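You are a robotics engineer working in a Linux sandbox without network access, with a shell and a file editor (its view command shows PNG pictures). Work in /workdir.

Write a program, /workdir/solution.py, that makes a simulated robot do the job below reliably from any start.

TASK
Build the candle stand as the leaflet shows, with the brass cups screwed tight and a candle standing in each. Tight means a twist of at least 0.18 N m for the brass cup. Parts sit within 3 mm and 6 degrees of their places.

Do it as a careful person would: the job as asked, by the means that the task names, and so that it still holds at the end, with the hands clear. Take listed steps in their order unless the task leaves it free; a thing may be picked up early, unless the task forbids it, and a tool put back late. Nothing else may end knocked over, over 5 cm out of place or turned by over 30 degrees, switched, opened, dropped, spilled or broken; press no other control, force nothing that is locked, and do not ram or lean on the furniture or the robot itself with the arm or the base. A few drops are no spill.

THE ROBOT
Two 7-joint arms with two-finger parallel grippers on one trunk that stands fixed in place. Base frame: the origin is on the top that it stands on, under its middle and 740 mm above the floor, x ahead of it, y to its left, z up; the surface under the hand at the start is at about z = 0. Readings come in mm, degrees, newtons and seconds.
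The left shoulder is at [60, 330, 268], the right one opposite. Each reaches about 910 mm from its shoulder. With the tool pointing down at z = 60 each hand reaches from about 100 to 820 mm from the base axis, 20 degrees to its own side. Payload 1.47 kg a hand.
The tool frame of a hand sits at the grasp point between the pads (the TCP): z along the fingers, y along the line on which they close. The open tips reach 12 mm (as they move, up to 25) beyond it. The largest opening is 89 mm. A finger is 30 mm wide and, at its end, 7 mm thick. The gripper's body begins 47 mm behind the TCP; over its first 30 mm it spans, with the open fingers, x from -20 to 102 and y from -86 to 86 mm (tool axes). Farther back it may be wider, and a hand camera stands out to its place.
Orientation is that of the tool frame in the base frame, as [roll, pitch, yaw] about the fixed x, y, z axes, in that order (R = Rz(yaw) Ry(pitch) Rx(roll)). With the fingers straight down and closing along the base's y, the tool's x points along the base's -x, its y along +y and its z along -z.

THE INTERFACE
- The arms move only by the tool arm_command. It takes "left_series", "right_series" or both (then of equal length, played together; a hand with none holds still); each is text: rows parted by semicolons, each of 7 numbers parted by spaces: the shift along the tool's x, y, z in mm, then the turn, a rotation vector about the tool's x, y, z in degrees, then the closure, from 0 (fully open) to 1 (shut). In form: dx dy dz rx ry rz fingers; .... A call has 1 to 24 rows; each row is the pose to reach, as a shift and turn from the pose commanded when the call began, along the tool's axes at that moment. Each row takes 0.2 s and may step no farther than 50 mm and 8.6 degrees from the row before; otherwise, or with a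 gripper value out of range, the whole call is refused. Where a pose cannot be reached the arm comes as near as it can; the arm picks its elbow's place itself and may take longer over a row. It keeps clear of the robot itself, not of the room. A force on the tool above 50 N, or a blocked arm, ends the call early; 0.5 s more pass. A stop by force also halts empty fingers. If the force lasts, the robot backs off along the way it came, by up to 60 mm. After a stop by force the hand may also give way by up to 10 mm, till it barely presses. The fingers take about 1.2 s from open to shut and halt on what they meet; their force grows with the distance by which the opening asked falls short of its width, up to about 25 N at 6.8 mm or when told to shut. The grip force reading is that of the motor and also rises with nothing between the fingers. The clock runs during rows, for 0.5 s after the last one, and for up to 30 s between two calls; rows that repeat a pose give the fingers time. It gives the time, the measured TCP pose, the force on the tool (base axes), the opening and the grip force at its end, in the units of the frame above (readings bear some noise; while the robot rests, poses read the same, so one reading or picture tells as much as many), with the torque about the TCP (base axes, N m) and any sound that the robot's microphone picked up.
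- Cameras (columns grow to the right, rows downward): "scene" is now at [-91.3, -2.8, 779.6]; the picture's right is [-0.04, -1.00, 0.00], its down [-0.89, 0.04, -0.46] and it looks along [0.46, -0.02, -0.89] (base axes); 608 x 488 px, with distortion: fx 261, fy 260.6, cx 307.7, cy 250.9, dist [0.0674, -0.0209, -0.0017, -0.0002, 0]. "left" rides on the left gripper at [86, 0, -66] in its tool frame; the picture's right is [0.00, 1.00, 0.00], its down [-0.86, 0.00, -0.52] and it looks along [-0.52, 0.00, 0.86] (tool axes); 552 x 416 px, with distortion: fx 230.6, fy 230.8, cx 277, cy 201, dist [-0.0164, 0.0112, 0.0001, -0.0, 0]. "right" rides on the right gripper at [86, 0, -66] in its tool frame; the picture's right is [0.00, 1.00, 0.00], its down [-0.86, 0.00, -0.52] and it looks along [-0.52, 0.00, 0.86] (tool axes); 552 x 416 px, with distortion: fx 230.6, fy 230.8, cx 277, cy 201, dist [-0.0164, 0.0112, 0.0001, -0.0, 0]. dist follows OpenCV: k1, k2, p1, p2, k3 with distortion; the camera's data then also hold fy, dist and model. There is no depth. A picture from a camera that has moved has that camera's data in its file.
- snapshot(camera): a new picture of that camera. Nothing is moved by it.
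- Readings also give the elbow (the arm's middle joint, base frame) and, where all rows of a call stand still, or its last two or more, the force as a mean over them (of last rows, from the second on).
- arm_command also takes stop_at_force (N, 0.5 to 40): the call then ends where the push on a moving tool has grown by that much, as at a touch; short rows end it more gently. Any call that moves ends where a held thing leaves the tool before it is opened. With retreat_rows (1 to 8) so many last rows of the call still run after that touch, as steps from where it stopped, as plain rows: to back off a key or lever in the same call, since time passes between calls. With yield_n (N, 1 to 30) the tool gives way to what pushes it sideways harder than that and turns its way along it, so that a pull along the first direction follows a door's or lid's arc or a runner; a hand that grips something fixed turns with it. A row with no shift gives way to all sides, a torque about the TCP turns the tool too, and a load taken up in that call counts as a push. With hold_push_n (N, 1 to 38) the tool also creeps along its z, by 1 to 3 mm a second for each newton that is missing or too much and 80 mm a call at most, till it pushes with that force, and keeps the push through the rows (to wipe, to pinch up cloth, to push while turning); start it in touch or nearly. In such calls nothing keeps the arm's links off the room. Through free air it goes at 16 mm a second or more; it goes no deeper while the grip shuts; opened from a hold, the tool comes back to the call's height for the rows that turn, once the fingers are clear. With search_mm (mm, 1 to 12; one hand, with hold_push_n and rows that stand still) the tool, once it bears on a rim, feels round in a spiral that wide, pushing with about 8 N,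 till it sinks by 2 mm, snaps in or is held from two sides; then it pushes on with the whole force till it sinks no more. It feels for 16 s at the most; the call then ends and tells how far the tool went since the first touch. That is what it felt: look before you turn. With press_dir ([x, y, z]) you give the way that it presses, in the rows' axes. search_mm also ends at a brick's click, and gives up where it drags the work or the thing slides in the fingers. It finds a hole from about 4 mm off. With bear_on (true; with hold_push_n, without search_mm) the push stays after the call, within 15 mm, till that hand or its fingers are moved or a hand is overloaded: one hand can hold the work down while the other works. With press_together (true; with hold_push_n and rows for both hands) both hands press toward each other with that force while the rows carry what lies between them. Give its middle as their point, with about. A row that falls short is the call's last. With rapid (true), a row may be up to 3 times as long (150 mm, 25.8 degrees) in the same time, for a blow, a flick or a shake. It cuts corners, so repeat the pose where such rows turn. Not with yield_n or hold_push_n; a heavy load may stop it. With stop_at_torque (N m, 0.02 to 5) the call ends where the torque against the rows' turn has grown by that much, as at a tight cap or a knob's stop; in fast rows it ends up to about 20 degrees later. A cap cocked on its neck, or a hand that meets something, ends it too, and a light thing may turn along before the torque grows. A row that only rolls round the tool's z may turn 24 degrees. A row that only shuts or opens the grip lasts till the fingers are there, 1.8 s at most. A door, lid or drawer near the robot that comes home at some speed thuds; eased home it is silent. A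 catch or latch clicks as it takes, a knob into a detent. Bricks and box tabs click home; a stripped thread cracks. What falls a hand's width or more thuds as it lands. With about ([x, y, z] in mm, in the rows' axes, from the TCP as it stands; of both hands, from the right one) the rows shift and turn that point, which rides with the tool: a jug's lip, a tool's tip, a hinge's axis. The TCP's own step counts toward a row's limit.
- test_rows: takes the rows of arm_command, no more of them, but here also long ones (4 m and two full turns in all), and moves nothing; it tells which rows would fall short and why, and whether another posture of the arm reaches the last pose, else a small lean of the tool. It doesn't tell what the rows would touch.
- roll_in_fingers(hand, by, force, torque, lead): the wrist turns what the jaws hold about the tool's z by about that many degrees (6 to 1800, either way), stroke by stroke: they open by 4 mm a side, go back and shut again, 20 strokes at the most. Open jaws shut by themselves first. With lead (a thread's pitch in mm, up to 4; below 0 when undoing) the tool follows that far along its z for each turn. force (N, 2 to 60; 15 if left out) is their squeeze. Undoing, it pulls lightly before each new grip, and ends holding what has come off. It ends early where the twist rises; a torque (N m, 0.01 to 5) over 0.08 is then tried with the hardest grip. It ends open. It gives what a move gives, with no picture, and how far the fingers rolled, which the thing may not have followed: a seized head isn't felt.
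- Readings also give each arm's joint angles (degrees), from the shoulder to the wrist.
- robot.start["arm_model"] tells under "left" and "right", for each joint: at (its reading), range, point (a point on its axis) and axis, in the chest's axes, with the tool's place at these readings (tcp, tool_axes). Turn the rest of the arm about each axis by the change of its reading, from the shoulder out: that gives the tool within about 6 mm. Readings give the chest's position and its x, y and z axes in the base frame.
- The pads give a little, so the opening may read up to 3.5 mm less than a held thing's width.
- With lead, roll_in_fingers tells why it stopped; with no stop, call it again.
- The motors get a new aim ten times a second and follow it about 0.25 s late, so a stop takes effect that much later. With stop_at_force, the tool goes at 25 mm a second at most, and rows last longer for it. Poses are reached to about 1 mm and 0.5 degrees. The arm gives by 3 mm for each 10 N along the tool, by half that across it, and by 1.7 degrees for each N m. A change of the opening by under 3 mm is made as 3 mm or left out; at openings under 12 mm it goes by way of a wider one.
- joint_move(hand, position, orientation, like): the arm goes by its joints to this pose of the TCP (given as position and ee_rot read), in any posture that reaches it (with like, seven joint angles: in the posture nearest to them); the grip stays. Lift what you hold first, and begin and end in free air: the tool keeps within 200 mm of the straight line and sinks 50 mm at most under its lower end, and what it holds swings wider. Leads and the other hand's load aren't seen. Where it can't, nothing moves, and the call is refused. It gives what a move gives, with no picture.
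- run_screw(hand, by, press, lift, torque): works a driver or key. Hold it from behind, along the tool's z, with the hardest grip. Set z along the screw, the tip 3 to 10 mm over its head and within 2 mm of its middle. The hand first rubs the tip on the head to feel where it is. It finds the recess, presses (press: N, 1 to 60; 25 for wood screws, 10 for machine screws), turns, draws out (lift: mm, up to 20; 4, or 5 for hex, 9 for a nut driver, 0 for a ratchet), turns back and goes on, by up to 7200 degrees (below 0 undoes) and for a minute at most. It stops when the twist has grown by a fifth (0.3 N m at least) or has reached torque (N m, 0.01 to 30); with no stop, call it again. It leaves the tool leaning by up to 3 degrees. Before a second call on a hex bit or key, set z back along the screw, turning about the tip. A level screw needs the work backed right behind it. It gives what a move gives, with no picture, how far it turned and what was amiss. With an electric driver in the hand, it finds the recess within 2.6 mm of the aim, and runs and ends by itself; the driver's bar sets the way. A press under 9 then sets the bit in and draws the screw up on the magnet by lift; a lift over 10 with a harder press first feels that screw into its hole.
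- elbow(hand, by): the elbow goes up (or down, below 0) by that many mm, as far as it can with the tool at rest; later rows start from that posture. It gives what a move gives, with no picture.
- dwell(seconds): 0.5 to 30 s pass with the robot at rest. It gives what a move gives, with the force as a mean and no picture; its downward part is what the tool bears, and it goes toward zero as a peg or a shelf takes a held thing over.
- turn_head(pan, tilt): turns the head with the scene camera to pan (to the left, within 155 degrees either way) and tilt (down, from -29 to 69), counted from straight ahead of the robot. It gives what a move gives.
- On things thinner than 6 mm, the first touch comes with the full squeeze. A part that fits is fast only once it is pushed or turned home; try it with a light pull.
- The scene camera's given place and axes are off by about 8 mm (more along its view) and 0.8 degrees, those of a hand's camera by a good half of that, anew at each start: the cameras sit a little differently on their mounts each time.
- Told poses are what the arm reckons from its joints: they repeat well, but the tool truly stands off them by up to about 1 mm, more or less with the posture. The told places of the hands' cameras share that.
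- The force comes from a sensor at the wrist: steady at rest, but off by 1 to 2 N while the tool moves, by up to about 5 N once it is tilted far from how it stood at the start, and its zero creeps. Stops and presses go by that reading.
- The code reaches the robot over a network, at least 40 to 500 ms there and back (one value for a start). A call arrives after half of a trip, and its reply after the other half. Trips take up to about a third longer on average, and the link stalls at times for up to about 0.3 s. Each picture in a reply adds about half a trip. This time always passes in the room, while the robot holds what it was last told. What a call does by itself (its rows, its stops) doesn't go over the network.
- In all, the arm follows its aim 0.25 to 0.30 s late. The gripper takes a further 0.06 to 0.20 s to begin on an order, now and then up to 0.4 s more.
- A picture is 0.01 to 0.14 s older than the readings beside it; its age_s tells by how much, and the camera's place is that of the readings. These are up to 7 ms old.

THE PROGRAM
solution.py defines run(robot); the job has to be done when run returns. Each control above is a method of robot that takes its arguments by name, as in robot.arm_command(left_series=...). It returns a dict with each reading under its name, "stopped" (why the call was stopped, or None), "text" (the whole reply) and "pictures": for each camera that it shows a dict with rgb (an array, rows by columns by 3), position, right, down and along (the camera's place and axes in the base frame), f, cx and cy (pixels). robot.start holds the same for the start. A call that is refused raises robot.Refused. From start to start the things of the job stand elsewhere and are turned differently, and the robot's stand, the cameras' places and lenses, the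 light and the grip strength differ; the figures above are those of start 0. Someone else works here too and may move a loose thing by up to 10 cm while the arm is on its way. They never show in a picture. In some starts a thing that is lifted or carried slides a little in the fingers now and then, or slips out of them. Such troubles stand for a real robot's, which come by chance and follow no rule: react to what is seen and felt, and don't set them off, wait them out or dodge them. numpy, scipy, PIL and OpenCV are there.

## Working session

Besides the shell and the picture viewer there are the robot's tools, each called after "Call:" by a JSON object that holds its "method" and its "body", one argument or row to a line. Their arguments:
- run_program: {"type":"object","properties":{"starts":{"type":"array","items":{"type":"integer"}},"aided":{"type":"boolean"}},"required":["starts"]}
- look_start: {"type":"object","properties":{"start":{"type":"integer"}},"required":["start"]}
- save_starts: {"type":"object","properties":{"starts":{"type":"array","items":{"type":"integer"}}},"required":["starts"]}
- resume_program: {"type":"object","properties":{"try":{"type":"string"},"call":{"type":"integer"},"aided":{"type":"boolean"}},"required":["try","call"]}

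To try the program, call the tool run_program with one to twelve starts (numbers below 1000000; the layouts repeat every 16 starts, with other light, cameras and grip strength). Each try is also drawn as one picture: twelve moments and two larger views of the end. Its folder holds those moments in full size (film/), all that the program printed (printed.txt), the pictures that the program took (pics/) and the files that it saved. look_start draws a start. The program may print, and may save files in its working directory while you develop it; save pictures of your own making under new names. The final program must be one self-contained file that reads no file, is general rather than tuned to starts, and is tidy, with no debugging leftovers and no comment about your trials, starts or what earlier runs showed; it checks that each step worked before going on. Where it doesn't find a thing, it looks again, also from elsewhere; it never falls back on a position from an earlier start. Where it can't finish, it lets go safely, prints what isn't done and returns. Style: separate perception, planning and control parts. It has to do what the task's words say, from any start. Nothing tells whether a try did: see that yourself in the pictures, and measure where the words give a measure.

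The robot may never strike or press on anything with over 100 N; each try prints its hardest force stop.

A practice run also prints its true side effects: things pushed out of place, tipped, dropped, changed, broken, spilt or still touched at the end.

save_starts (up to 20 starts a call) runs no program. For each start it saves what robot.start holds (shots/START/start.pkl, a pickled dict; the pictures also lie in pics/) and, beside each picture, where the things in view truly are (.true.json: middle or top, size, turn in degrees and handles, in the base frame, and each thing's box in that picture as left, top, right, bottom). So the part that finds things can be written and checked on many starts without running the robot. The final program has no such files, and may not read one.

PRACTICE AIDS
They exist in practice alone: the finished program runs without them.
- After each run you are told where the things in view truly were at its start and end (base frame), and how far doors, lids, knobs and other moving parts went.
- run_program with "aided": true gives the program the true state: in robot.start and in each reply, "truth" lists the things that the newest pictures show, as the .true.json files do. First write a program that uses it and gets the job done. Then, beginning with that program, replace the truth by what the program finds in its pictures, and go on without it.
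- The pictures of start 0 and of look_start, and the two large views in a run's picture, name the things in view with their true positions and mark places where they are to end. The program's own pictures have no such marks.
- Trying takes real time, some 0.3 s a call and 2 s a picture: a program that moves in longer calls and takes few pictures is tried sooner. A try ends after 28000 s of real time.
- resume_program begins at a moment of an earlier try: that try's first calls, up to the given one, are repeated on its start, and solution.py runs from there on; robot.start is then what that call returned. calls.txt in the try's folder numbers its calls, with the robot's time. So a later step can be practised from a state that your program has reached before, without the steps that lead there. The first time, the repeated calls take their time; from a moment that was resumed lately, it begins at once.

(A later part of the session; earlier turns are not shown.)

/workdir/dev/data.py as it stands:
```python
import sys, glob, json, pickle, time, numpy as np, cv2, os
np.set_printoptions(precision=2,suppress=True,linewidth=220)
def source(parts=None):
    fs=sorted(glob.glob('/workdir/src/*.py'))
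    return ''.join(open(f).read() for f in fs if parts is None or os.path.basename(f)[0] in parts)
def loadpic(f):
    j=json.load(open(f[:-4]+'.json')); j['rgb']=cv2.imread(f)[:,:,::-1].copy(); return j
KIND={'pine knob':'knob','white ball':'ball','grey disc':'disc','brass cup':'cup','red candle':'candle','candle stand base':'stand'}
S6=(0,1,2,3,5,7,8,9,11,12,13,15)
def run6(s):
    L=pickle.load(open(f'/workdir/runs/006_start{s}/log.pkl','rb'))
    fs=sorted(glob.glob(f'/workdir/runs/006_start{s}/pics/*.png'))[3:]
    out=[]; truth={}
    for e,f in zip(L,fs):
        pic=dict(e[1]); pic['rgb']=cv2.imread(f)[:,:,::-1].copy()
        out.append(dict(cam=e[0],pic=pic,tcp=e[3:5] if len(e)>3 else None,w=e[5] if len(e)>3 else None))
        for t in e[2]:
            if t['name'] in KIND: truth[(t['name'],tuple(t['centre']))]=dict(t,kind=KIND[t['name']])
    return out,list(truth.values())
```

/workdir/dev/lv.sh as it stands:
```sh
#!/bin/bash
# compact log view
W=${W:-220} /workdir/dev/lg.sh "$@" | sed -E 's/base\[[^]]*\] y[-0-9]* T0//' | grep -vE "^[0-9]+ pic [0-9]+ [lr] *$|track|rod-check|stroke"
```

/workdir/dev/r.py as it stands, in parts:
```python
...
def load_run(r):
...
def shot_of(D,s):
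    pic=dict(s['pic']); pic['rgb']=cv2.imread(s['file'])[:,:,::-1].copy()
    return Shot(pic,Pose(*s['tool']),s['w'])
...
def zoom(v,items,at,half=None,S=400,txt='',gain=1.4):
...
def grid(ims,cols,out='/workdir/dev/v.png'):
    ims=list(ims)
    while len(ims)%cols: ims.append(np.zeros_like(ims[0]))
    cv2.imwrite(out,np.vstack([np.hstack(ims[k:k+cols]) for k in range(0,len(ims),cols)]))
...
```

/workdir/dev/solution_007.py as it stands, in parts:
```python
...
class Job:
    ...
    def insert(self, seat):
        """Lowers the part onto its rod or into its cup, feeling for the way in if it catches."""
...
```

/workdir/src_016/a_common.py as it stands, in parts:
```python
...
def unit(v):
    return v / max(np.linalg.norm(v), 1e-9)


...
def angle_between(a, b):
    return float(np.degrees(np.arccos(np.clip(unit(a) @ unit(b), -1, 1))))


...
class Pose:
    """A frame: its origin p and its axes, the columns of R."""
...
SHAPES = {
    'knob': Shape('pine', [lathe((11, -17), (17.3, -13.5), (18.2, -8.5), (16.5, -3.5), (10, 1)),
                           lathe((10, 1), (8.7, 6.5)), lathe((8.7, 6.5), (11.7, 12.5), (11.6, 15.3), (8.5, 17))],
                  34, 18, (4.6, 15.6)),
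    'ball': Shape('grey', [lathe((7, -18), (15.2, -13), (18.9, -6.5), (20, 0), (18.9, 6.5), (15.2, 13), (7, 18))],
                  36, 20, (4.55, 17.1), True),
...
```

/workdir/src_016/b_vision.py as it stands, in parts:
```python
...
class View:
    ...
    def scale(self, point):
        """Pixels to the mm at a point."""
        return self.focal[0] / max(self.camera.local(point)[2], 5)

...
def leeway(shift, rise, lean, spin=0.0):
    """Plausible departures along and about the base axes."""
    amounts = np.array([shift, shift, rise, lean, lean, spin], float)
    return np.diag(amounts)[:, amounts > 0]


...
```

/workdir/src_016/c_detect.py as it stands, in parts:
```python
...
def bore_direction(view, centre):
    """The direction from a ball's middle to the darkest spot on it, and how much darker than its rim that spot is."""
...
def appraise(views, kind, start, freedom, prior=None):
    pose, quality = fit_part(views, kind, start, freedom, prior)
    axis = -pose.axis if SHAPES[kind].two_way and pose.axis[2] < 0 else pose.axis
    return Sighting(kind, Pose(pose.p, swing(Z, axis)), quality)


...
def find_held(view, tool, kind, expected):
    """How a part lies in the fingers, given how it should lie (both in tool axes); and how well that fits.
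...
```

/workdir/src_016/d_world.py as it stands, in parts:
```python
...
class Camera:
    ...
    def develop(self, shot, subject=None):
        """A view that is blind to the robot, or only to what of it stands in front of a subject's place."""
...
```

Call:
{"method": "run_program", "body": {
  "starts": [64,65,66,67,68,69,70,71,72,73,74,75],
  "aided": true
}}

```text
start 64: the program ran to its end; ended at 921 s after 483 calls; force stops 0; side effects: none; picture: runs/017_start64/film.png
truly, at the start (base frame, mm): candle stand base middle [306.0, 33.0, 83.0], turned -90.0 degrees; pine knob middle [441.0, 206.0, 26.0], turned 90.0 degrees; white ball middle [445.0, -123.0, 27.0], turned -44.0 degrees; pine knob middle [375.0, 378.0, 26.0], turned -29.0 degrees; grey disc middle [204.0, -231.0, 16.0], turned -90.0 degrees; white ball middle [375.0, -365.0, 27.0], turned 177.0 degrees; grey disc middle [279.0, 242.0, 19.0], turned 176.0 degrees; pine knob middle [163.0, -64.0, 17.0], turned 148.0 degrees; white ball middle [112.0, 86.0, 19.0], turned -120.0 degrees; red candle middle [509.0, -198.0, 68.0], turned -90.0 degrees; red candle middle [508.0, -258.0, 68.0], turned -90.0 degrees; red candle middle [508.0, -318.0, 68.0], turned -90.0 degrees; brass cup middle [423.0, 137.0, 27.0], turned 108.0 degrees; brass cup middle [485.0, 97.0, 27.0], turned 8.0 degrees; brass cup middle [513.0, 185.0, 27.0], turned -174.0 degrees; candle stand work board middle [391.0, 33.0, 15.0], turned -90.0 degrees
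truly, at the end (base frame, mm): candle stand base middle [307.0, 33.0, 83.0], turned -90.0 degrees; pine knob middle [306.0, -68.0, 54.0], turned 79.0 degrees; white ball middle [306.0, -67.0, 89.0], turned -15.0 degrees; pine knob middle [307.0, 33.0, 54.0], turned -86.0 degrees; grey disc middle [307.0, 33.0, 137.0], turned -105.0 degrees; white ball middle [308.0, 33.0, 109.0], turned -180.0 degrees; grey disc middle [307.0, 33.0, 81.0], turned 164.0 degrees; pine knob middle [308.0, 133.0, 54.0], turned 172.0 degrees; white ball middle [308.0, 133.0, 89.0], turned 165.0 degrees; red candle middle [307.0, -67.0, 178.0], turned -91.0 degrees; red candle middle [308.0, 132.0, 178.0], turned -76.0 degrees; red candle middle [307.0, 33.0, 218.0], turned -31.0 degrees; brass cup middle [307.0, -67.0, 125.0], turned 58.0 degrees; brass cup middle [308.0, 133.0, 125.0], turned -24.0 degrees; brass cup middle [307.0, 33.0, 165.0], turned -177.0 degrees
t 920 wall 1648 cpu 74|258 the right hand did not get through (stopped in row 4 (right |264 the ball slipped out of the fingers

start 65: the program ran to its end; ended at 647 s after 451 calls; force stops 0; side effects: none; picture: runs/017_start65/film.png
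truly, at the start (base frame, mm): candle stand base middle [139.0, 16.0, 81.0], turned -107.0 degrees; pine knob middle [336.0, -111.0, 26.0], turned 5.0 degrees; white ball middle [431.0, -128.0, 27.0], turned 12.0 degrees; pine knob middle [352.0, 239.0, 26.0], turned 131.0 degrees; grey disc middle [243.0, -316.0, 19.0], turned 46.0 degrees; white ball middle [393.0, -270.0, 27.0], turned 170.0 degrees; grey disc middle [223.0, 361.0, 19.0], turned 39.0 degrees; pine knob middle [-22.0, 102.0, 17.0], turned 74.0 degrees; white ball middle [269.0, -93.0, 27.0], turned 18.0 degrees; red candle middle [457.0, -254.0, 68.0], turned -90.0 degrees; red candle middle [457.0, -314.0, 68.0], turned -90.0 degrees; red candle middle [457.0, -374.0, 68.0], turned -90.0 degrees; brass cup middle [374.0, 80.0, 27.0], turned -151.0 degrees; brass cup middle [419.0, 192.0, 27.0], turned 81.0 degrees; brass cup middle [433.0, -26.0, 27.0], turned 158.0 degrees; candle stand work board middle [337.0, -24.0, 15.0], turned -90.0 degrees
truly, at the end (base frame, mm): candle stand base middle [181.0, 14.0, 83.0], turned -95.0 degrees; pine knob middle [171.0, -85.0, 54.0], turned -7.0 degrees; white ball middle [189.0, 114.0, 89.0], turned 52.0 degrees; pine knob middle [189.0, 114.0, 54.0], turned 79.0 degrees; grey disc middle [180.0, 14.0, 81.0], turned 113.0 degrees; white ball middle [180.0, 13.0, 109.0], turned 71.0 degrees; grey disc middle [181.0, 14.0, 137.0], turned -41.0 degrees; pine knob middle [181.0, 14.0, 54.0], turned -145.0 degrees; white ball middle [172.0, -86.0, 89.0], turned 0.0 degrees; red candle middle [172.0, -86.0, 178.0], turned -65.0 degrees; red candle middle [181.0, 14.0, 218.0], turned -20.0 degrees; red candle middle [190.0, 113.0, 178.0], turned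 25.0 degrees; brass cup middle [190.0, 113.0, 125.0], turned -157.0 degrees; brass cup middle [171.0, -86.0, 125.0], turned -1.0 degrees; brass cup middle [181.0, 14.0, 165.0], turned 166.0 degrees
t 647 wall 1334 cpu 59

start 66: the program ran to its end; ended at 644 s after 429 calls; force stops 0; side effects: none; picture: runs/017_start66/film.png
truly, at the start (base frame, mm): candle stand base middle [302.0, -74.0, 83.0], turned -90.0 degrees; pine knob middle [396.0, 72.0, 26.0], turned 129.0 degrees; white ball middle [543.0, -94.0, 27.0], turned -160.0 degrees; pine knob middle [376.0, 189.0, 26.0], turned -16.0 degrees; grey disc middle [200.0, -61.0, 15.0], turned -112.0 degrees; white ball middle [352.0, -410.0, 27.0], turned 30.0 degrees; grey disc middle [304.0, 304.0, 19.0], turned -115.0 degrees; pine knob middle [248.0, 158.0, 26.0], turned -179.0 degrees; white ball middle [95.0, -244.0, 18.0], turned -172.0 degrees; red candle middle [507.0, -304.0, 68.0], turned -90.0 degrees; red candle middle [507.0, -364.0, 68.0], turned -90.0 degrees; red candle middle [507.0, -424.0, 68.0], turned -90.0 degrees; brass cup middle [504.0, -256.0, 27.0], turned 73.0 degrees; brass cup middle [510.0, 63.0, 27.0], turned 64.0 degrees; brass cup middle [434.0, -59.0, 27.0], turned 28.0 degrees; candle stand work board middle [387.0, -74.0, 15.0], turned -90.0 degrees
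truly, at the end (base frame, mm): candle stand base middle [303.0, -75.0, 83.0], turned -90.0 degrees; pine knob middle [303.0, -174.0, 54.0], turned 95.0 degrees; white ball middle [302.0, 25.0, 89.0], turned 81.0 degrees; pine knob middle [302.0, 25.0, 54.0], turned -34.0 degrees; grey disc middle [302.0, -75.0, 81.0], turned -169.0 degrees; white ball middle [304.0, -175.0, 89.0], turned 72.0 degrees; grey disc middle [302.0, -75.0, 137.0], turned -172.0 degrees; pine knob middle [303.0, -75.0, 54.0], turned 164.0 degrees; white ball middle [302.0, -75.0, 109.0], turned 157.0 degrees; red candle middle [303.0, -175.0, 178.0], turned -105.0 degrees; red candle middle [303.0, 25.0, 178.0], turned 15.0 degrees; red candle middle [303.0, -75.0, 218.0], turned -30.0 degrees; brass cup middle [303.0, -75.0, 165.0], turned 27.0 degrees; brass cup middle [303.0, -175.0, 125.0], turned 47.0 degrees; brass cup middle [303.0, 25.0, 125.0], turned 12.0 degrees
t 644 wall 1279 cpu 56

start 67: the program ran to its end; ended at 644 s after 455 calls; force stops 0; side effects: none; picture: runs/017_start67/film.png
truly, at the start (base frame, mm): candle stand base middle [305.0, -105.0, 83.0], turned -7.0 degrees; pine knob middle [349.0, 187.0, 26.0], turned -61.0 degrees; white ball middle [473.0, -203.0, 27.0], turned 13.0 degrees; pine knob middle [375.0, 292.0, 26.0], turned 51.0 degrees; grey disc middle [205.0, -354.0, 17.0], turned 61.0 degrees; white ball middle [419.0, -403.0, 27.0], turned 9.0 degrees; grey disc middle [204.0, 47.0, 16.0], turned -61.0 degrees; pine knob middle [100.0, 43.0, 17.0], turned 153.0 degrees; white ball middle [303.0, -370.0, 27.0], turned -163.0 degrees; red candle middle [507.0, -254.0, 68.0], turned -90.0 degrees; red candle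 middle [507.0, -314.0, 68.0], turned -90.0 degrees; red candle middle [507.0, -374.0, 68.0], turned -90.0 degrees; brass cup middle [487.0, 115.0, 27.0], turned -167.0 degrees; brass cup middle [377.0, -212.0, 27.0], turned -111.0 degrees; brass cup middle [507.0, -84.0, 27.0], turned -128.0 degrees; candle stand work board middle [387.0, -24.0, 15.0], turned -90.0 degrees
truly, at the end (base frame, mm): candle stand base middle [306.0, -104.0, 83.0], turned -8.0 degrees; pine knob middle [405.0, -118.0, 54.0], turned -68.0 degrees; white ball middle [306.0, -104.0, 109.0], turned -19.0 degrees; pine knob middle [208.0, -91.0, 54.0], turned -19.0 degrees; grey disc middle [307.0, -104.0, 137.0], turned 94.0 degrees; white ball middle [405.0, -118.0, 89.0], turned 64.0 degrees; grey disc middle [306.0, -104.0, 81.0], turned -31.0 degrees; pine knob middle [306.0, -104.0, 54.0], turned 169.0 degrees; white ball middle [207.0, -90.0, 89.0], turned -91.0 degrees; red candle middle [306.0, -104.0, 218.0], turned -68.0 degrees; red candle middle [207.0, -91.0, 178.0], turned 18.0 degrees; red candle middle [405.0, -118.0, 178.0], turned -23.0 degrees; brass cup middle [405.0, -118.0, 125.0], turned 157.0 degrees; brass cup middle [306.0, -104.0, 165.0], turned -121.0 degrees; brass cup middle [207.0, -91.0, 125.0], turned -166.0 degrees
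t 644 wall 1335 cpu 60|141 the knob is not where it was

start 68: the program ran to its end; ended at 749 s after 446 calls; force stops 0; side effects: none; picture: runs/017_start68/film.png
truly, at the start (base frame, mm): candle stand base middle [302.0, -124.0, 83.0], turned -90.0 degrees; pine knob middle [473.0, 27.0, 26.0], turned -50.0 degrees; white ball middle [433.0, -261.0, 27.0], turned -116.0 degrees; pine knob middle [483.0, 142.0, 26.0], turned 79.0 degrees; grey disc middle [120.0, -132.0, 10.0], turned 68.0 degrees; white ball middle [440.0, -396.0, 27.0], turned 11.0 degrees; grey disc middle [241.0, 252.0, 19.0], turned -176.0 degrees; pine knob middle [196.0, -92.0, 20.0], turned -117.0 degrees; white ball middle [305.0, -519.0, 27.0], turned -44.0 degrees; red candle middle [507.0, -354.0, 68.0], turned -90.0 degrees; red candle middle [507.0, -414.0, 68.0], turned -90.0 degrees; red candle middle [507.0, -474.0, 68.0], turned -90.0 degrees; brass cup middle [499.0, -108.0, 27.0], turned -100.0 degrees; brass cup middle [439.0, -45.0, 27.0], turned 81.0 degrees; brass cup middle [549.0, -246.0, 27.0], turned -98.0 degrees; candle stand work board middle [387.0, -124.0, 15.0], turned -90.0 degrees
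truly, at the end (base frame, mm): candle stand base middle [303.0, -123.0, 83.0], turned -90.0 degrees; pine knob middle [304.0, -23.0, 54.0], turned -54.0 degrees; white ball middle [303.0, -222.0, 89.0], turned -102.0 degrees; pine knob middle [304.0, -223.0, 54.0], turned 48.0 degrees; grey disc middle [304.0, -123.0, 81.0], turned 83.0 degrees; white ball middle [303.0, -123.0, 109.0], turned -151.0 degrees; grey disc middle [304.0, -123.0, 137.0], turned 155.0 degrees; pine knob middle [303.0, -123.0, 54.0], turned -23.0 degrees; white ball middle [304.0, -23.0, 89.0], turned 45.0 degrees; red candle middle [303.0, -223.0, 178.0], turned -19.0 degrees; red candle middle [303.0, -123.0, 218.0], turned -32.0 degrees; red candle middle [304.0, -23.0, 178.0], turned 0.0 degrees; brass cup middle [304.0, -23.0, 125.0], turned -110.0 degrees; brass cup middle [303.0, -223.0, 125.0], turned 49.0 degrees; brass cup middle [303.0, -123.0, 165.0], turned 127.0 degrees
t 749 wall 1408 cpu 64|254 the disc is not where it was

start 69: the program ran to its end; ended at 896 s after 514 calls; force stops 0; side effects: none; picture: runs/017_start69/film.png
truly, at the start (base frame, mm): candle stand base middle [238.0, -5.0, 83.0], turned 112.0 degrees; pine knob middle [463.0, 176.0, 26.0], turned 7.0 degrees; white ball middle [458.0, -23.0, 27.0], turned 157.0 degrees; pine knob middle [419.0, 277.0, 26.0], turned -102.0 degrees; grey disc middle [249.0, -292.0, 19.0], turned 61.0 degrees; white ball middle [552.0, -458.0, 27.0], turned 72.0 degrees; grey disc middle [144.0, 210.0, 10.0], turned -8.0 degrees; pine knob middle [199.0, 319.0, 21.0], turned 65.0 degrees; white ball middle [263.0, -417.0, 27.0], turned 162.0 degrees; red candle middle [507.0, -254.0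, 68.0], turned -90.0 degrees; red candle middle [507.0, -314.0, 68.0], turned -90.0 degrees; red candle middle [507.0, -374.0, 68.0], turned -90.0 degrees; brass cup middle [526.0, -170.0, 27.0], turned -134.0 degrees; brass cup middle [482.0, 50.0, 27.0], turned -139.0 degrees; brass cup middle [530.0, -18.0, 27.0], turned -159.0 degrees; candle stand work board middle [387.0, -24.0, 15.0], turned -90.0 degrees
truly, at the end (base frame, mm): candle stand base middle [238.0, -8.0, 83.0], turned 94.0 degrees; pine knob middle [245.0, -108.0, 54.0], turned -47.0 degrees; white ball middle [245.0, -109.0, 89.0], turned 132.0 degrees; pine knob middle [230.0, 91.0, 54.0], turned -140.0 degrees; grey disc middle [238.0, -8.0, 81.0], turned 106.0 degrees; white ball middle [231.0, 91.0, 89.0], turned 150.0 degrees; grey disc middle [238.0, -9.0, 137.0], turned 25.0 degrees; pine knob middle [238.0, -9.0, 54.0], turned -71.0 degrees; white ball middle [238.0, -9.0, 109.0], turned -106.0 degrees; red candle middle [245.0, -108.0, 178.0], turned -86.0 degrees; red candle middle [238.0, -9.0, 218.0], turned -26.0 degrees; red candle middle [231.0, 91.0, 178.0], turned 8.0 degrees; brass cup middle [238.0, -8.0, 165.0], turned 141.0 degrees; brass cup middle [245.0, -108.0, 125.0], turned -132.0 degrees; brass cup middle [231.0, 91.0, 125.0], turned 94.0 degrees
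t 896 wall 1646 cpu 82|274 the knob on the middle rod is not in its place

start 70: the program ran to its end; ended at 678 s after 465 calls; force stops 0; side effects: none; picture: runs/017_start70/film.png
truly, at the start (base frame, mm): candle stand base middle [194.0, 23.0, 81.0], turned 66.0 degrees; pine knob middle [472.0, 65.0, 26.0], turned 88.0 degrees; white ball middle [536.0, -90.0, 27.0], turned 100.0 degrees; pine knob middle [420.0, 270.0, 26.0], turned 24.0 degrees; grey disc middle [273.0, -359.0, 19.0], turned 105.0 degrees; white ball middle [476.0, -448.0, 27.0], turned -41.0 degrees; grey disc middle [300.0, 330.0, 19.0], turned 35.0 degrees; pine knob middle [223.0, 268.0, 26.0], turned 28.0 degrees; white ball middle [142.0, -198.0, 18.0], turned -170.0 degrees; red candle middle [514.0, -249.0, 68.0], turned -90.0 degrees; red candle middle [514.0, -309.0, 68.0], turned -90.0 degrees; red candle middle [515.0, -369.0, 68.0], turned -90.0 degrees; brass cup middle [416.0, 140.0, 27.0], turned -118.0 degrees; brass cup middle [393.0, -219.0, 27.0], turned 133.0 degrees; brass cup middle [525.0, -152.0, 27.0], turned 162.0 degrees; candle stand work board middle [392.0, -20.0, 15.0], turned -90.0 degrees
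truly, at the end (base frame, mm): candle stand base middle [227.0, 25.0, 83.0], turned 91.0 degrees; pine knob middle [228.0, -75.0, 54.0], turned 37.0 degrees; white ball middle [225.0, 125.0, 89.0], turned -168.0 degrees; pine knob middle [226.0, 125.0, 54.0], turned -15.0 degrees; grey disc middle [226.0, 25.0, 137.0], turned 168.0 degrees; white ball middle [228.0, -75.0, 89.0], turned 4.0 degrees; grey disc middle [227.0, 25.0, 81.0], turned -23.0 degrees; pine knob middle [226.0, 25.0, 54.0], turned -26.0 degrees; white ball middle [227.0, 25.0, 109.0], turned 162.0 degrees; red candle middle [228.0, -75.0, 178.0], turned -74.0 degrees; red candle middle [227.0, 25.0, 218.0], turned -29.0 degrees; red candle middle [225.0, 125.0, 178.0], turned 31.0 degrees; brass cup middle [228.0, -75.0, 125.0], turned 169.0 degrees; brass cup middle [225.0, 125.0, 125.0], turned 170.0 degrees; brass cup middle [227.0, 25.0, 165.0], turned 70.0 degrees
t 678 wall 1417 cpu 65|432 the fingers did not close properly on the cup

start 71: the program ran to its end; ended at 734 s after 435 calls; force stops 0; side effects: none; picture: runs/017_start71/film.png
truly, at the start (base frame, mm): candle stand base middle [252.0, 76.0, 83.0], turned -90.0 degrees; pine knob middle [425.0, 155.0, 26.0], turned 6.0 degrees; white ball middle [447.0, -93.0, 27.0], turned 28.0 degrees; pine knob middle [374.0, 396.0, 26.0], turned 167.0 degrees; grey disc middle [103.0, 22.0, 10.0], turned 58.0 degrees; white ball middle [402.0, -207.0, 27.0], turned -21.0 degrees; grey disc middle [250.0, 337.0, 19.0], turned 149.0 degrees; pine knob middle [113.0, 180.0, 17.0], turned 66.0 degrees; white ball middle [62.0, -146.0, 18.0], turned 110.0 degrees; red candle middle [457.0, -154.0, 68.0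], turned -90.0 degrees; red candle middle [457.0, -214.0, 68.0], turned -90.0 degrees; red candle middle [457.0, -274.0, 68.0], turned -90.0 degrees; brass cup middle [371.0, 251.0, 27.0], turned -158.0 degrees; brass cup middle [365.0, -36.0, 27.0], turned 163.0 degrees; brass cup middle [447.0, 94.0, 27.0], turned 42.0 degrees; candle stand work board middle [337.0, 76.0, 15.0], turned -90.0 degrees
truly, at the end (base frame, mm): candle stand base middle [252.0, 74.0, 83.0], turned -90.0 degrees; pine knob middle [252.0, -26.0, 54.0], turned -11.0 degrees; white ball middle [252.0, -25.0, 89.0], turned -4.0 degrees; pine knob middle [253.0, 175.0, 54.0], turned 99.0 degrees; grey disc middle [252.0, 74.0, 137.0], turned 72.0 degrees; white ball middle [253.0, 174.0, 89.0], turned 104.0 degrees; grey disc middle [253.0, 74.0, 81.0], turned 99.0 degrees; pine knob middle [252.0, 74.0, 54.0], turned 92.0 degrees; white ball middle [253.0, 74.0, 109.0], turned 47.0 degrees; red candle middle [252.0, -25.0, 178.0], turned -75.0 degrees; red candle middle [252.0, 75.0, 218.0], turned -45.0 degrees; red candle middle [252.0, 174.0, 178.0], turned -60.0 degrees; brass cup middle [252.0, 74.0, 165.0], turned 146.0 degrees; brass cup middle [252.0, -26.0, 125.0], turned 163.0 degrees; brass cup middle [252.0, 174.0, 125.0], turned 39.0 degrees
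t 734 wall 1440 cpu 67

start 72: the program ran to its end; ended at 829 s after 474 calls; force stops 0; side effects: none; picture: runs/017_start72/film.png
truly, at the start (base frame, mm): candle stand base middle [252.0, -74.0, 83.0], turned -90.0 degrees; pine knob middle [475.0, 91.0, 26.0], turned -99.0 degrees; white ball middle [422.0, -62.0, 27.0], turned -89.0 degrees; pine knob middle [328.0, 189.0, 26.0], turned -45.0 degrees; grey disc middle [150.0, -47.0, 15.0], turned -176.0 degrees; white ball middle [480.0, -495.0, 27.0], turned 154.0 degrees; grey disc middle [173.0, 268.0, 19.0], turned 144.0 degrees; pine knob middle [183.0, 124.0, 26.0], turned -34.0 degrees; white ball middle [199.0, -418.0, 27.0], turned 76.0 degrees; red candle middle [457.0, -304.0, 68.0], turned -90.0 degrees; red candle middle [457.0, -364.0, 68.0], turned -90.0 degrees; red candle middle [457.0, -424.0, 68.0], turned -90.0 degrees; brass cup middle [500.0, -205.0, 27.0], turned 9.0 degrees; brass cup middle [381.0, 49.0, 27.0], turned -92.0 degrees; brass cup middle [414.0, -137.0, 27.0], turned -37.0 degrees; candle stand work board middle [337.0, -74.0, 15.0], turned -90.0 degrees
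truly, at the end (base frame, mm): candle stand base middle [252.0, -73.0, 83.0], turned -91.0 degrees; pine knob middle [251.0, -173.0, 54.0], turned -27.0 degrees; white ball middle [251.0, -173.0, 89.0], turned -118.0 degrees; pine knob middle [251.0, -73.0, 54.0], turned -62.0 degrees; grey disc middle [252.0, -73.0, 81.0], turned 178.0 degrees; white ball middle [253.0, 26.0, 89.0], turned -44.0 degrees; grey disc middle [252.0, -73.0, 137.0], turned 114.0 degrees; pine knob middle [252.0, 26.0, 54.0], turned -47.0 degrees; white ball middle [251.0, -73.0, 109.0], turned 151.0 degrees; red candle middle [251.0, -174.0, 178.0], turned -90.0 degrees; red candle middle [252.0, -73.0, 218.0], turned -30.0 degrees; red candle middle [253.0, 27.0, 178.0], turned 15.0 degrees; brass cup middle [252.0, -73.0, 165.0], turned -117.0 degrees; brass cup middle [251.0, -173.0, 125.0], turned -139.0 degrees; brass cup middle [253.0, 27.0, 125.0], turned -25.0 degrees
t 829 wall 1587 cpu 60|290 the fingers did not close properly on the disc

start 73: the program ran to its end; ended at 875 s after 498 calls; force stops 0; side effects: none; picture: runs/017_start73/film.png
truly, at the start (base frame, mm): candle stand base middle [167.0, -23.0, 83.0], turned 110.0 degrees; pine knob middle [324.0, -20.0, 26.0], turned -158.0 degrees; white ball middle [337.0, -229.0, 27.0], turned 60.0 degrees; pine knob middle [306.0, 312.0, 26.0], turned -172.0 degrees; grey disc middle [232.0, -450.0, 19.0], turned 84.0 degrees; white ball middle [600.0, -303.0, 19.0], turned -90.0 degrees; grey disc middle [195.0, 290.0, 19.0], turned -36.0 degrees; pine knob middle [43.0, 233.0, 17.0], turned -5.0 degrees; white ball middle [165.0, -419.0, 27.0], turned -73.0 degrees; red candle middle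 [454.0, -275.0, 68.0], turned -90.0 degrees; red candle middle [454.0, -335.0, 68.0], turned -90.0 degrees; red candle middle [453.0, -395.0, 68.0], turned -90.0 degrees; brass cup middle [484.0, -53.0, 27.0], turned -10.0 degrees; brass cup middle [440.0, 40.0, 27.0], turned -173.0 degrees; brass cup middle [442.0, -173.0, 27.0], turned -113.0 degrees; candle stand leaflet middle [632.0, -24.0, 133.0], turned -90.0 degrees
truly, at the end (base frame, mm): candle stand base middle [180.0, -23.0, 83.0], turned 92.0 degrees; pine knob middle [183.0, -123.0, 54.0], turned -177.0 degrees; white ball middle [183.0, -123.0, 89.0], turned 46.0 degrees; pine knob middle [178.0, 77.0, 54.0], turned 123.0 degrees; grey disc middle [180.0, -23.0, 81.0], turned 171.0 degrees; white ball middle [181.0, -23.0, 109.0], turned -28.0 degrees; grey disc middle [181.0, -23.0, 137.0], turned -95.0 degrees; pine knob middle [181.0, -23.0, 54.0], turned 41.0 degrees; white ball middle [178.0, 78.0, 89.0], turned 47.0 degrees; red candle middle [182.0, -123.0, 178.0], turned -74.0 degrees; red candle middle [180.0, -23.0, 218.0], turned -29.0 degrees; red candle middle [178.0, 77.0, 178.0], turned 31.0 degrees; brass cup middle [180.0, -23.0, 165.0], turned 47.0 degrees; brass cup middle [183.0, -123.0, 125.0], turned 129.0 degrees; brass cup middle [178.0, 77.0, 125.0], turned -89.0 degrees
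t 875 wall 1685 cpu 68|378 the ball does not lie as it seemed to

start 74: the program ran to its end; ended at 707 s after 460 calls; force stops 0; side effects: none; picture: runs/017_start74/film.png
truly, at the start (base frame, mm): candle stand base middle [194.0, 25.0, 82.0], turned 138.0 degrees; pine knob middle [429.0, 17.0, 26.0], turned 177.0 degrees; white ball middle [404.0, -93.0, 27.0], turned 139.0 degrees; pine knob middle [497.0, 221.0, 26.0], turned -103.0 degrees; grey disc middle [300.0, -378.0, 19.0], turned 95.0 degrees; white ball middle [427.0, -322.0, 27.0], turned 72.0 degrees; grey disc middle [93.0, 211.0, 10.0], turned 89.0 degrees; pine knob middle [264.0, 347.0, 26.0], turned 108.0 degrees; white ball middle [152.0, -178.0, 18.0], turned -14.0 degrees; red candle middle [507.0, -254.0, 68.0], turned -90.0 degrees; red candle middle [507.0, -314.0, 68.0], turned -90.0 degrees; red candle middle [507.0, -374.0, 68.0], turned -90.0 degrees; brass cup middle [489.0, 17.0, 27.0], turned 107.0 degrees; brass cup middle [509.0, 149.0, 27.0], turned 61.0 degrees; brass cup middle [519.0, -97.0, 27.0], turned -156.0 degrees; candle stand work board middle [387.0, -24.0, 15.0], turned -90.0 degrees
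truly, at the end (base frame, mm): candle stand base middle [228.0, 24.0, 83.0], turned 94.0 degrees; pine knob middle [234.0, -76.0, 54.0], turned 141.0 degrees; white ball middle [234.0, -76.0, 89.0], turned 110.0 degrees; pine knob middle [221.0, 124.0, 54.0], turned -116.0 degrees; grey disc middle [227.0, 25.0, 81.0], turned 175.0 degrees; white ball middle [221.0, 124.0, 89.0], turned -154.0 degrees; grey disc middle [228.0, 25.0, 137.0], turned 107.0 degrees; pine knob middle [227.0, 24.0, 54.0], turned 52.0 degrees; white ball middle [228.0, 25.0, 109.0], turned -44.0 degrees; red candle middle [234.0, -76.0, 178.0], turned -86.0 degrees; red candle middle [227.0, 24.0, 218.0], turned -37.0 degrees; red candle middle [221.0, 124.0, 178.0], turned 19.0 degrees; brass cup middle [234.0, -75.0, 125.0], turned 102.0 degrees; brass cup middle [228.0, 24.0, 165.0], turned 31.0 degrees; brass cup middle [221.0, 124.0, 125.0], turned -171.0 degrees
t 707 wall 1400 cpu 60

start 75: the program ran to its end; ended at 978 s after 520 calls; force stops 0; side effects: none; picture: runs/017_start75/film.png
truly, at the start (base frame, mm): candle stand base middle [324.0, -166.0, 83.0], turned 79.0 degrees; pine knob middle [457.0, 35.0, 26.0], turned 116.0 degrees; white ball middle [475.0, -90.0, 27.0], turned -83.0 degrees; pine knob middle [429.0, 201.0, 26.0], turned 131.0 degrees; grey disc middle [131.0, -137.0, 10.0], turned 9.0 degrees; white ball middle [419.0, -371.0, 27.0], turned -19.0 degrees; grey disc middle [161.0, 28.0, 10.0], turned 50.0 degrees; pine knob middle [82.0, 119.0, 17.0], turned -28.0 degrees; white ball middle [176.0, -340.0, 19.0], turned 138.0 degrees; red candle middle [507.0, -254.0, 68.0], turned -90.0 degrees; red candle middle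 [507.0, -314.0, 68.0], turned -90.0 degrees; red candle middle [507.0, -374.0, 68.0], turned -90.0 degrees; brass cup middle [406.0, 108.0, 27.0], turned 12.0 degrees; brass cup middle [546.0, 55.0, 27.0], turned -69.0 degrees; brass cup middle [526.0, -167.0, 27.0], turned -173.0 degrees; candle stand work board middle [387.0, -24.0, 15.0], turned -90.0 degrees
truly, at the end (base frame, mm): candle stand base middle [325.0, -165.0, 83.0], turned 78.0 degrees; pine knob middle [304.0, -262.0, 54.0], turned 88.0 degrees; white ball middle [303.0, -262.0, 89.0], turned -93.0 degrees; pine knob middle [346.0, -66.0, 54.0], turned 86.0 degrees; grey disc middle [324.0, -165.0, 137.0], turned 74.0 degrees; white ball middle [346.0, -66.0, 89.0], turned 75.0 degrees; grey disc middle [325.0, -164.0, 81.0], turned 10.0 degrees; pine knob middle [325.0, -165.0, 54.0], turned -21.0 degrees; white ball middle [325.0, -165.0, 109.0], turned 176.0 degrees; red candle middle [303.0, -262.0, 178.0], turned -117.0 degrees; red candle middle [324.0, -164.0, 218.0], turned -58.0 degrees; red candle middle [346.0, -67.0, 178.0], turned 2.0 degrees; brass cup middle [303.0, -262.0, 125.0], turned -33.0 degrees; brass cup middle [325.0, -165.0, 165.0], turned 67.0 degrees; brass cup middle [346.0, -67.0, 125.0], turned -177.0 degrees
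t 978 wall 1883 cpu 71|330 the ball does not lie as it seemed to|397 the ball has turned in the fingers|487 the right hand did not get through (stopped in row 4 (right |492 the disc slipped out of the fingers
```

```bash
cd /workdir; cat dev/lg.sh; for r in runs/017_start*; do echo -n "${r##*start}: "; awk '/ tighten /{if($4>m)m=$4} /SEATED cup/{printf "%.3f ",m; m=0}' $r/log.txt; echo; done; W=200 dev/lv.sh 017_start64 240 275;  W=200 dev/lv.sh 017_start75 320 500
```

```text
#!/bin/bash
# usage: lg.sh run_dir from to [all]
f=/workdir/runs/$1/log.txt
awk -v a=$2 -v b=$3 '$1>=a && $1<=b' $f | { [ -z "$4" ] && grep -vE '^[0-9]+   \. |^[0-9]+ test' || cat; } | sed -E "s/  +/ /g; s/\[ /[/g; s/ \]/]/g; s/the force on the tool changed by as much as was asked.*/FORCE/; s/stopped in row/row/; s/ \((left|right) hand\)//; s/'//g; s/stop_at_//; s/the commanded pose.*//" | cut -c1-${W:-210}
64: 0.370 0.341 0.341 
65: 0.341 0.330 0.340 
66: 0.310 0.320 0.301 
67: 0.311 0.300 0.280 
68: 0.311 0.300 0.301 
69: 0.350 0.310 0.311 
70: 0.302 0.323 0.310 
71: 0.310 0.330 0.320 
72: 0.309 0.310 0.340 
73: 0.314 0.331 0.320 
74: 0.360 0.320 0.319 
75: 0.340 0.290 0.290 
241 FETCH ball [375.1 -365.2 26.9] tilt 0 right cost 1.2 lean 0 pitch 0 [0. 0. 9.7] 
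247 pic 39 r  ball[375, -365, 27] y177 T0
247 refit ball [374.7 -365.7 26.9] [-0.5 -0.5 0.] tilt 0/1 e 1.00 q 1.00
250 pic 40 r  ball[375, -365, 27] y177 T0
250 refit ball [375.1 -365.4 26.9] [0.4 0.3 -0.] tilt 0/1 e 0.99 q 0.99
258 SETBACK the right hand did not get through (row 4: the held thing left the tool; 
264 SETBACK the ball slipped out of the fingers
267 pic 41 r  knob[307, 134, 54] y172 T0
267 best q 0.50 None
320 pic 50 r  disc[324, -165, 81] y11 T0 knob[324, -166, 54] y-20 T0
320 best q 0.72 0.8058729406265711
320 SEATED disc on the middle rod 0.8
320 FETCH ball [176.1 -338.9 18.8] tilt 54 right cost 27.9 lean 32 pitch 82 [4. 0. 17.7] 
326 pic 51 r  ball[176, -340, 19] y138 T100
326 refit ball [176. -339.2 18.8] [-0.1 -0.3 0.] tilt 54/54 e 0.84 q 0.81
330 pic 52 r  ball[176, -340, 19] y138 T100
330 refit ball [177.3 -339.5 18.9] [1.3 -0.3 0.] tilt 54/79 e 0.73 q 0.60
330 SETBACK the ball does not lie as it seemed to
333 FETCH ball [177.3 -339.5 18.9] tilt 79 right cost 28.5 lean 38 pitch 96 [0. 0. 14.9] rough
337 pic 53 r  ball[176, -340, 19] y138 T100
337 refit ball [174.8 -339.2 18.6] [-2.6 0.3 -0.2] tilt 79/59 e 0.90 q 0.91
341 pic 54 r  ball[176, -340, 19] y138 T100
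341 refit ball [177.4 -339.4 18.7] [2.7 -0.3 0.] tilt 59/76 e 0.61 q 0.57
353 pic 55 r  ball[199, -341, 218] y138 T100
353 held ball [-1.1 -0.2 16.4] [-1.2 -0.2 1.6] pitch 94.5/94.5 q 0.64 at [198.4 -340.4 217.8] w 38.8 38.8
374 FETCH ball [466.3 -81.8 28.7] tilt 80 right cost 9.0 lean 27 pitch 52 [-0. 0. 12.7] 
380 pic 56 r  ball[466, -80, 28] y-157 T100
380 refit ball [465.2 -77.6 28.8] [-1.2 4.1 0.] tilt 80/80 e 1.00 q 0.99
383 pic 57 r  ball[466, -80, 28] y-157 T100
383 refit ball [465.3 -77.4 28.8] [0.1 0.2 0.] tilt 80/80 e 0.92 q 0.90
397 pic 58 r  disc[324, -165, 81] y11 T0 knob[324, -166, 54] y-20 T0 ball[324, -165, 223] y-164 T174
397 held ball [-2.3 0. 15.6] [-2.5 0. 2.5] pitch 52.4/28.4 q 0.58 at [321.7 -165.9 222.4] w 39.6 39.6
397 SETBACK the ball has turned in the fingers
400 pic 59 r  disc[324, -165, 81] y11 T0 knob[324, -166, 54] y-20 T0 ball[325, -165, 221] y176 T155
400 held ball [-0.6 -0.8 12.9] [1.7 -0.8 -2.7] pitch 28.4/28.4 q 0.63 at [325.2 -164.2 220.4] w 39.6 39.6
402 pic 60 r  disc[324, -165, 81] y11 T0 knob[324, -166, 54] y-20 T0 ball[323, -166, 199] y176 T155
402 held ball [-0.5 -0.8 13.] [0. 0. 0.1] pitch 28.4/28.4 q 0.64 at [324.4 -164.2 198.8] w 39.6 39.6
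406 caught at -2.3
410 caught at -2.3
414 engage -2.3
416 pic 61 r  disc[324, -165, 81] y11 T0 knob[324, -166, 54] y-20 T0 ball[324, -166, 201] y177 T156
416 held ball [-0.7 -0.7 12.9] [-1.2 -0.3 -2.2] pitch 28.4/28.4 q 0.64 at [324.3 -164.8 201.1] w 39.6 39.6
420 caught at -2.5
424 caught at -2.5
427 engage -2.1
430 pic 62 r  disc[324, -165, 81] y11 T0 knob[324, -166, 54] y-20 T0 ball[324, -166, 200] y178 T161
430 held ball [-0.6 -0.8 12.7] [-0.8 -0.5 -2.] pitch 28.4/28.4 q 0.67 at [324.5 -164.8 200.3] w 39.6 39.6
434 caught at -2.3
437 caught at -2.2
441 engage -2.1
444 pic 63 r  disc[324, -165, 81] y11 T0 knob[324, -166, 54] y-20 T0 ball[325, -165, 201] y178 T165
444 held ball [-1.3 -0.8 12.9] [0.5 -0.2 -2.8] pitch 28.4/28.4 q 0.74 at [325.9 -164.1 200.9] w 39.2 39.6
448 caught at -1.2
451 caught at 0.1
455 engage 4.4
455 pic 64 r  disc[324, -165, 81] y11 T0 knob[324, -166, 54] y-20 T0 ball[321, -167, 170] y178 T170
455 held ball [-0.5 -1.1 12.5] [-1.4 -0.3 0.7] pitch 28.4/28.4 q 0.81 at [322.1 -165.3 169.6] w 39.2 39.6
455 off [-1.4 1.9]
458 lower: rest 48.8 of 59.9 True
461 lower: rest 40.5 of 59.9 True
466 lower: rest 0.1 of 59.9 False
470 pic 65 r  disc[324, -165, 81] y11 T0 knob[324, -166, 54] y-20 T0 ball[324, -166, 109] y177 T180
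470 best q 0.84 -0.05004717289392601
470 SEATED ball on the middle rod -0.1
470 FETCH disc [130.9 -136.5 9.8] tilt 0 right cost 6.5 lean 7 pitch 7 [-0. 0. 17.7] 
475 pic 66 r  disc[131, -137, 10] y9 T0
475 refit disc [129.9 -135.7 9.8] [-0.9 0.8 0.] tilt 0/0 e 0.89 q 0.98
479 pic 67 r  disc[131, -137, 10] y9 T0
479 refit disc [130.4 -134.7 9.9] [0.5 1.1 0.1] tilt 0/0 e 0.96 q 0.99
487 SETBACK the right hand did not get through (row 4: the held thing left the tool; 
492 SETBACK the disc slipped out of the fingers
495 pic 68 r  disc[324, -165, 81] y11 T0 knob[324, -166, 54] y-20 T0 ball[324, -166, 109] y177 T180
495 best q 0.50 None
495 noticed disc [175.4 -191.1 10.] tilt 0 q 0.92
495 FETCH disc [175.4 -191.1 10.] tilt 0 right cost 9.0 lean 15 pitch 15 [4. 0. 17.7] 
500 pic 69 r  disc[175, -193, 10] y74 T180
500 refit disc [174.9 -191.6 10.] [-0.6 -0.5 0.] tilt 0/0 e 0.85 q 0.92
```

View /workdir/runs/017_start75/film.png

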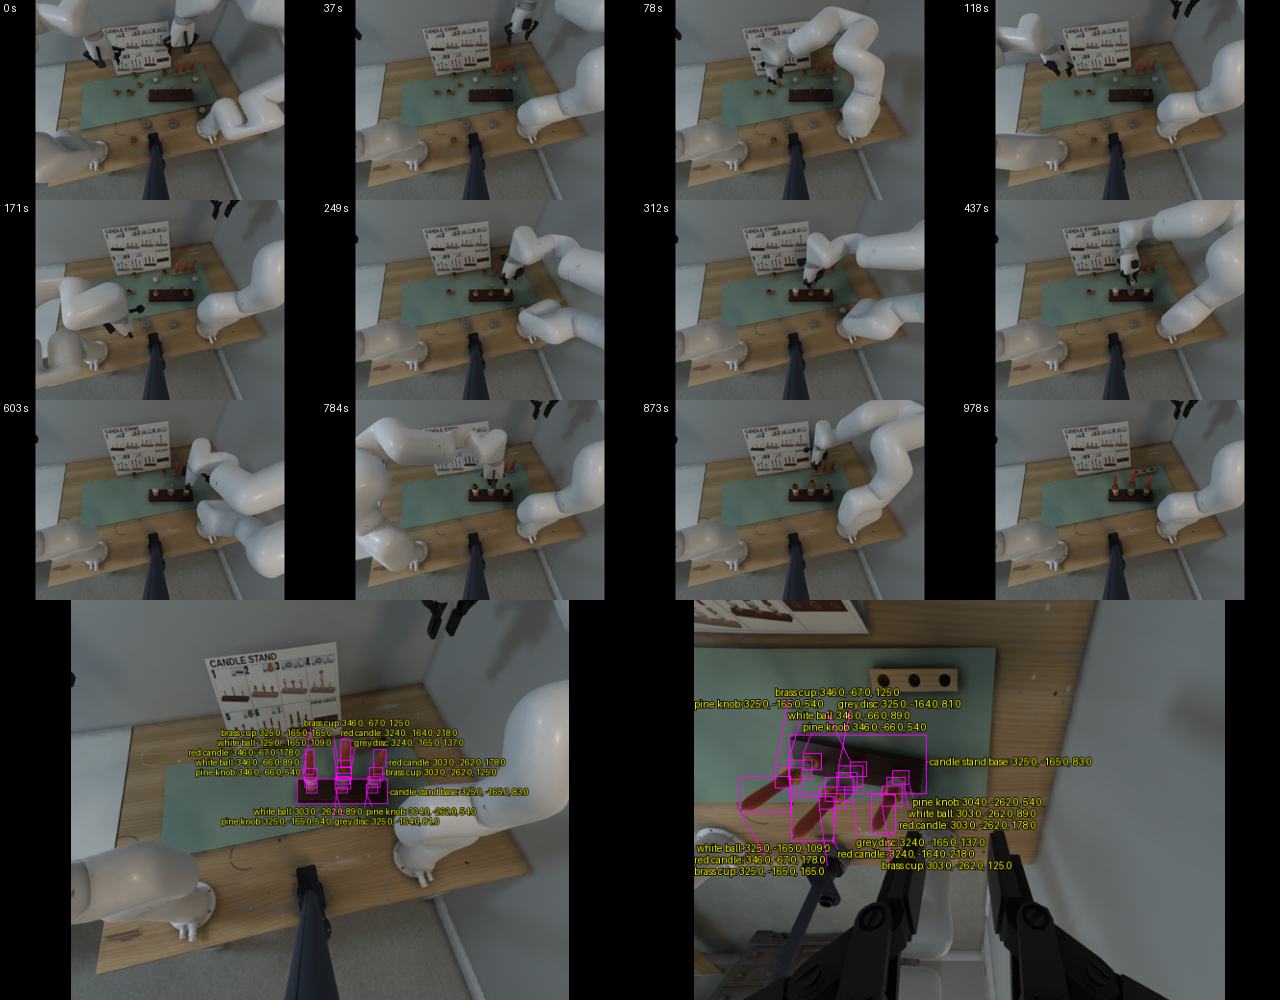

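```bash
cd /workdir/dev; cat > /tmp/t4.py <<'EOF'
import sys; sys.path.insert(0,'/workdir/dev')
from r import *
D=load_run('017_start75'); ims=[]
for n in (51,52,53,54,58,59,63,64):
    s=D['by'][n]; v=D['cam'][s['side']].develop(shot_of(D,s),s['tool'][0]); tool=Pose(*s['tool'])
    if s['load']:
        pose=tool@Pose(*s['load'][1:]); g,q=find_held(v,tool,'ball',Pose(*s['load'][1:])); new=tool@g
    else:
        p=[x for x in s['loose'] if x[0]=='ball'][0]; pose=Pose(*p[1:]); new=appraise([v],'ball',pose,leeway(5,0.15,8)).pose
    way,depth=bore_direction(v,new.p); tw=unit(v.camera.p-new.p)
    print(n,'scale %.2f depth %.2f need %.2f'%(v.scale(new.p),depth,max(.25,.17*v.scale(new.p))),'axis-to-cam %.0f'%angle_between(pose.axis,tw),'dark-to-cam %.0f dark-to-axis %.0f'%(angle_between(way,tw),angle_between(way,pose.axis)))
    ims.append(zoom(v,[(SHAPES['ball'],pose),(SHAPES['ball'],new)],new.p,S=300,txt=str(n)))
grid(ims,4)
EOF
python3 /tmp/t4.py
```

```text
51 scale 1.11 depth 0.03 need 0.25 axis-to-cam 81 dark-to-cam 47 dark-to-axis 36
52 scale 1.64 depth 0.44 need 0.28 axis-to-cam 107 dark-to-cam 77 dark-to-axis 134
53 scale 1.23 depth 0.03 need 0.25 axis-to-cam 92 dark-to-cam 33 dark-to-axis 66
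54 scale 1.75 depth 0.39 need 0.30 axis-to-cam 122 dark-to-cam 71 dark-to-axis 118
58 scale 1.98 depth 0.37 need 0.34 axis-to-cam 102 dark-to-cam 77 dark-to-axis 27
59 scale 2.02 depth 0.20 need 0.34 axis-to-cam 77 dark-to-cam 73 dark-to-axis 12
63 scale 2.02 depth 0.19 need 0.34 axis-to-cam 77 dark-to-cam 55 dark-to-axis 64
64 scale 2.03 depth 0.15 need 0.35 axis-to-cam 77 dark-to-cam 45 dark-to-axis 45
```

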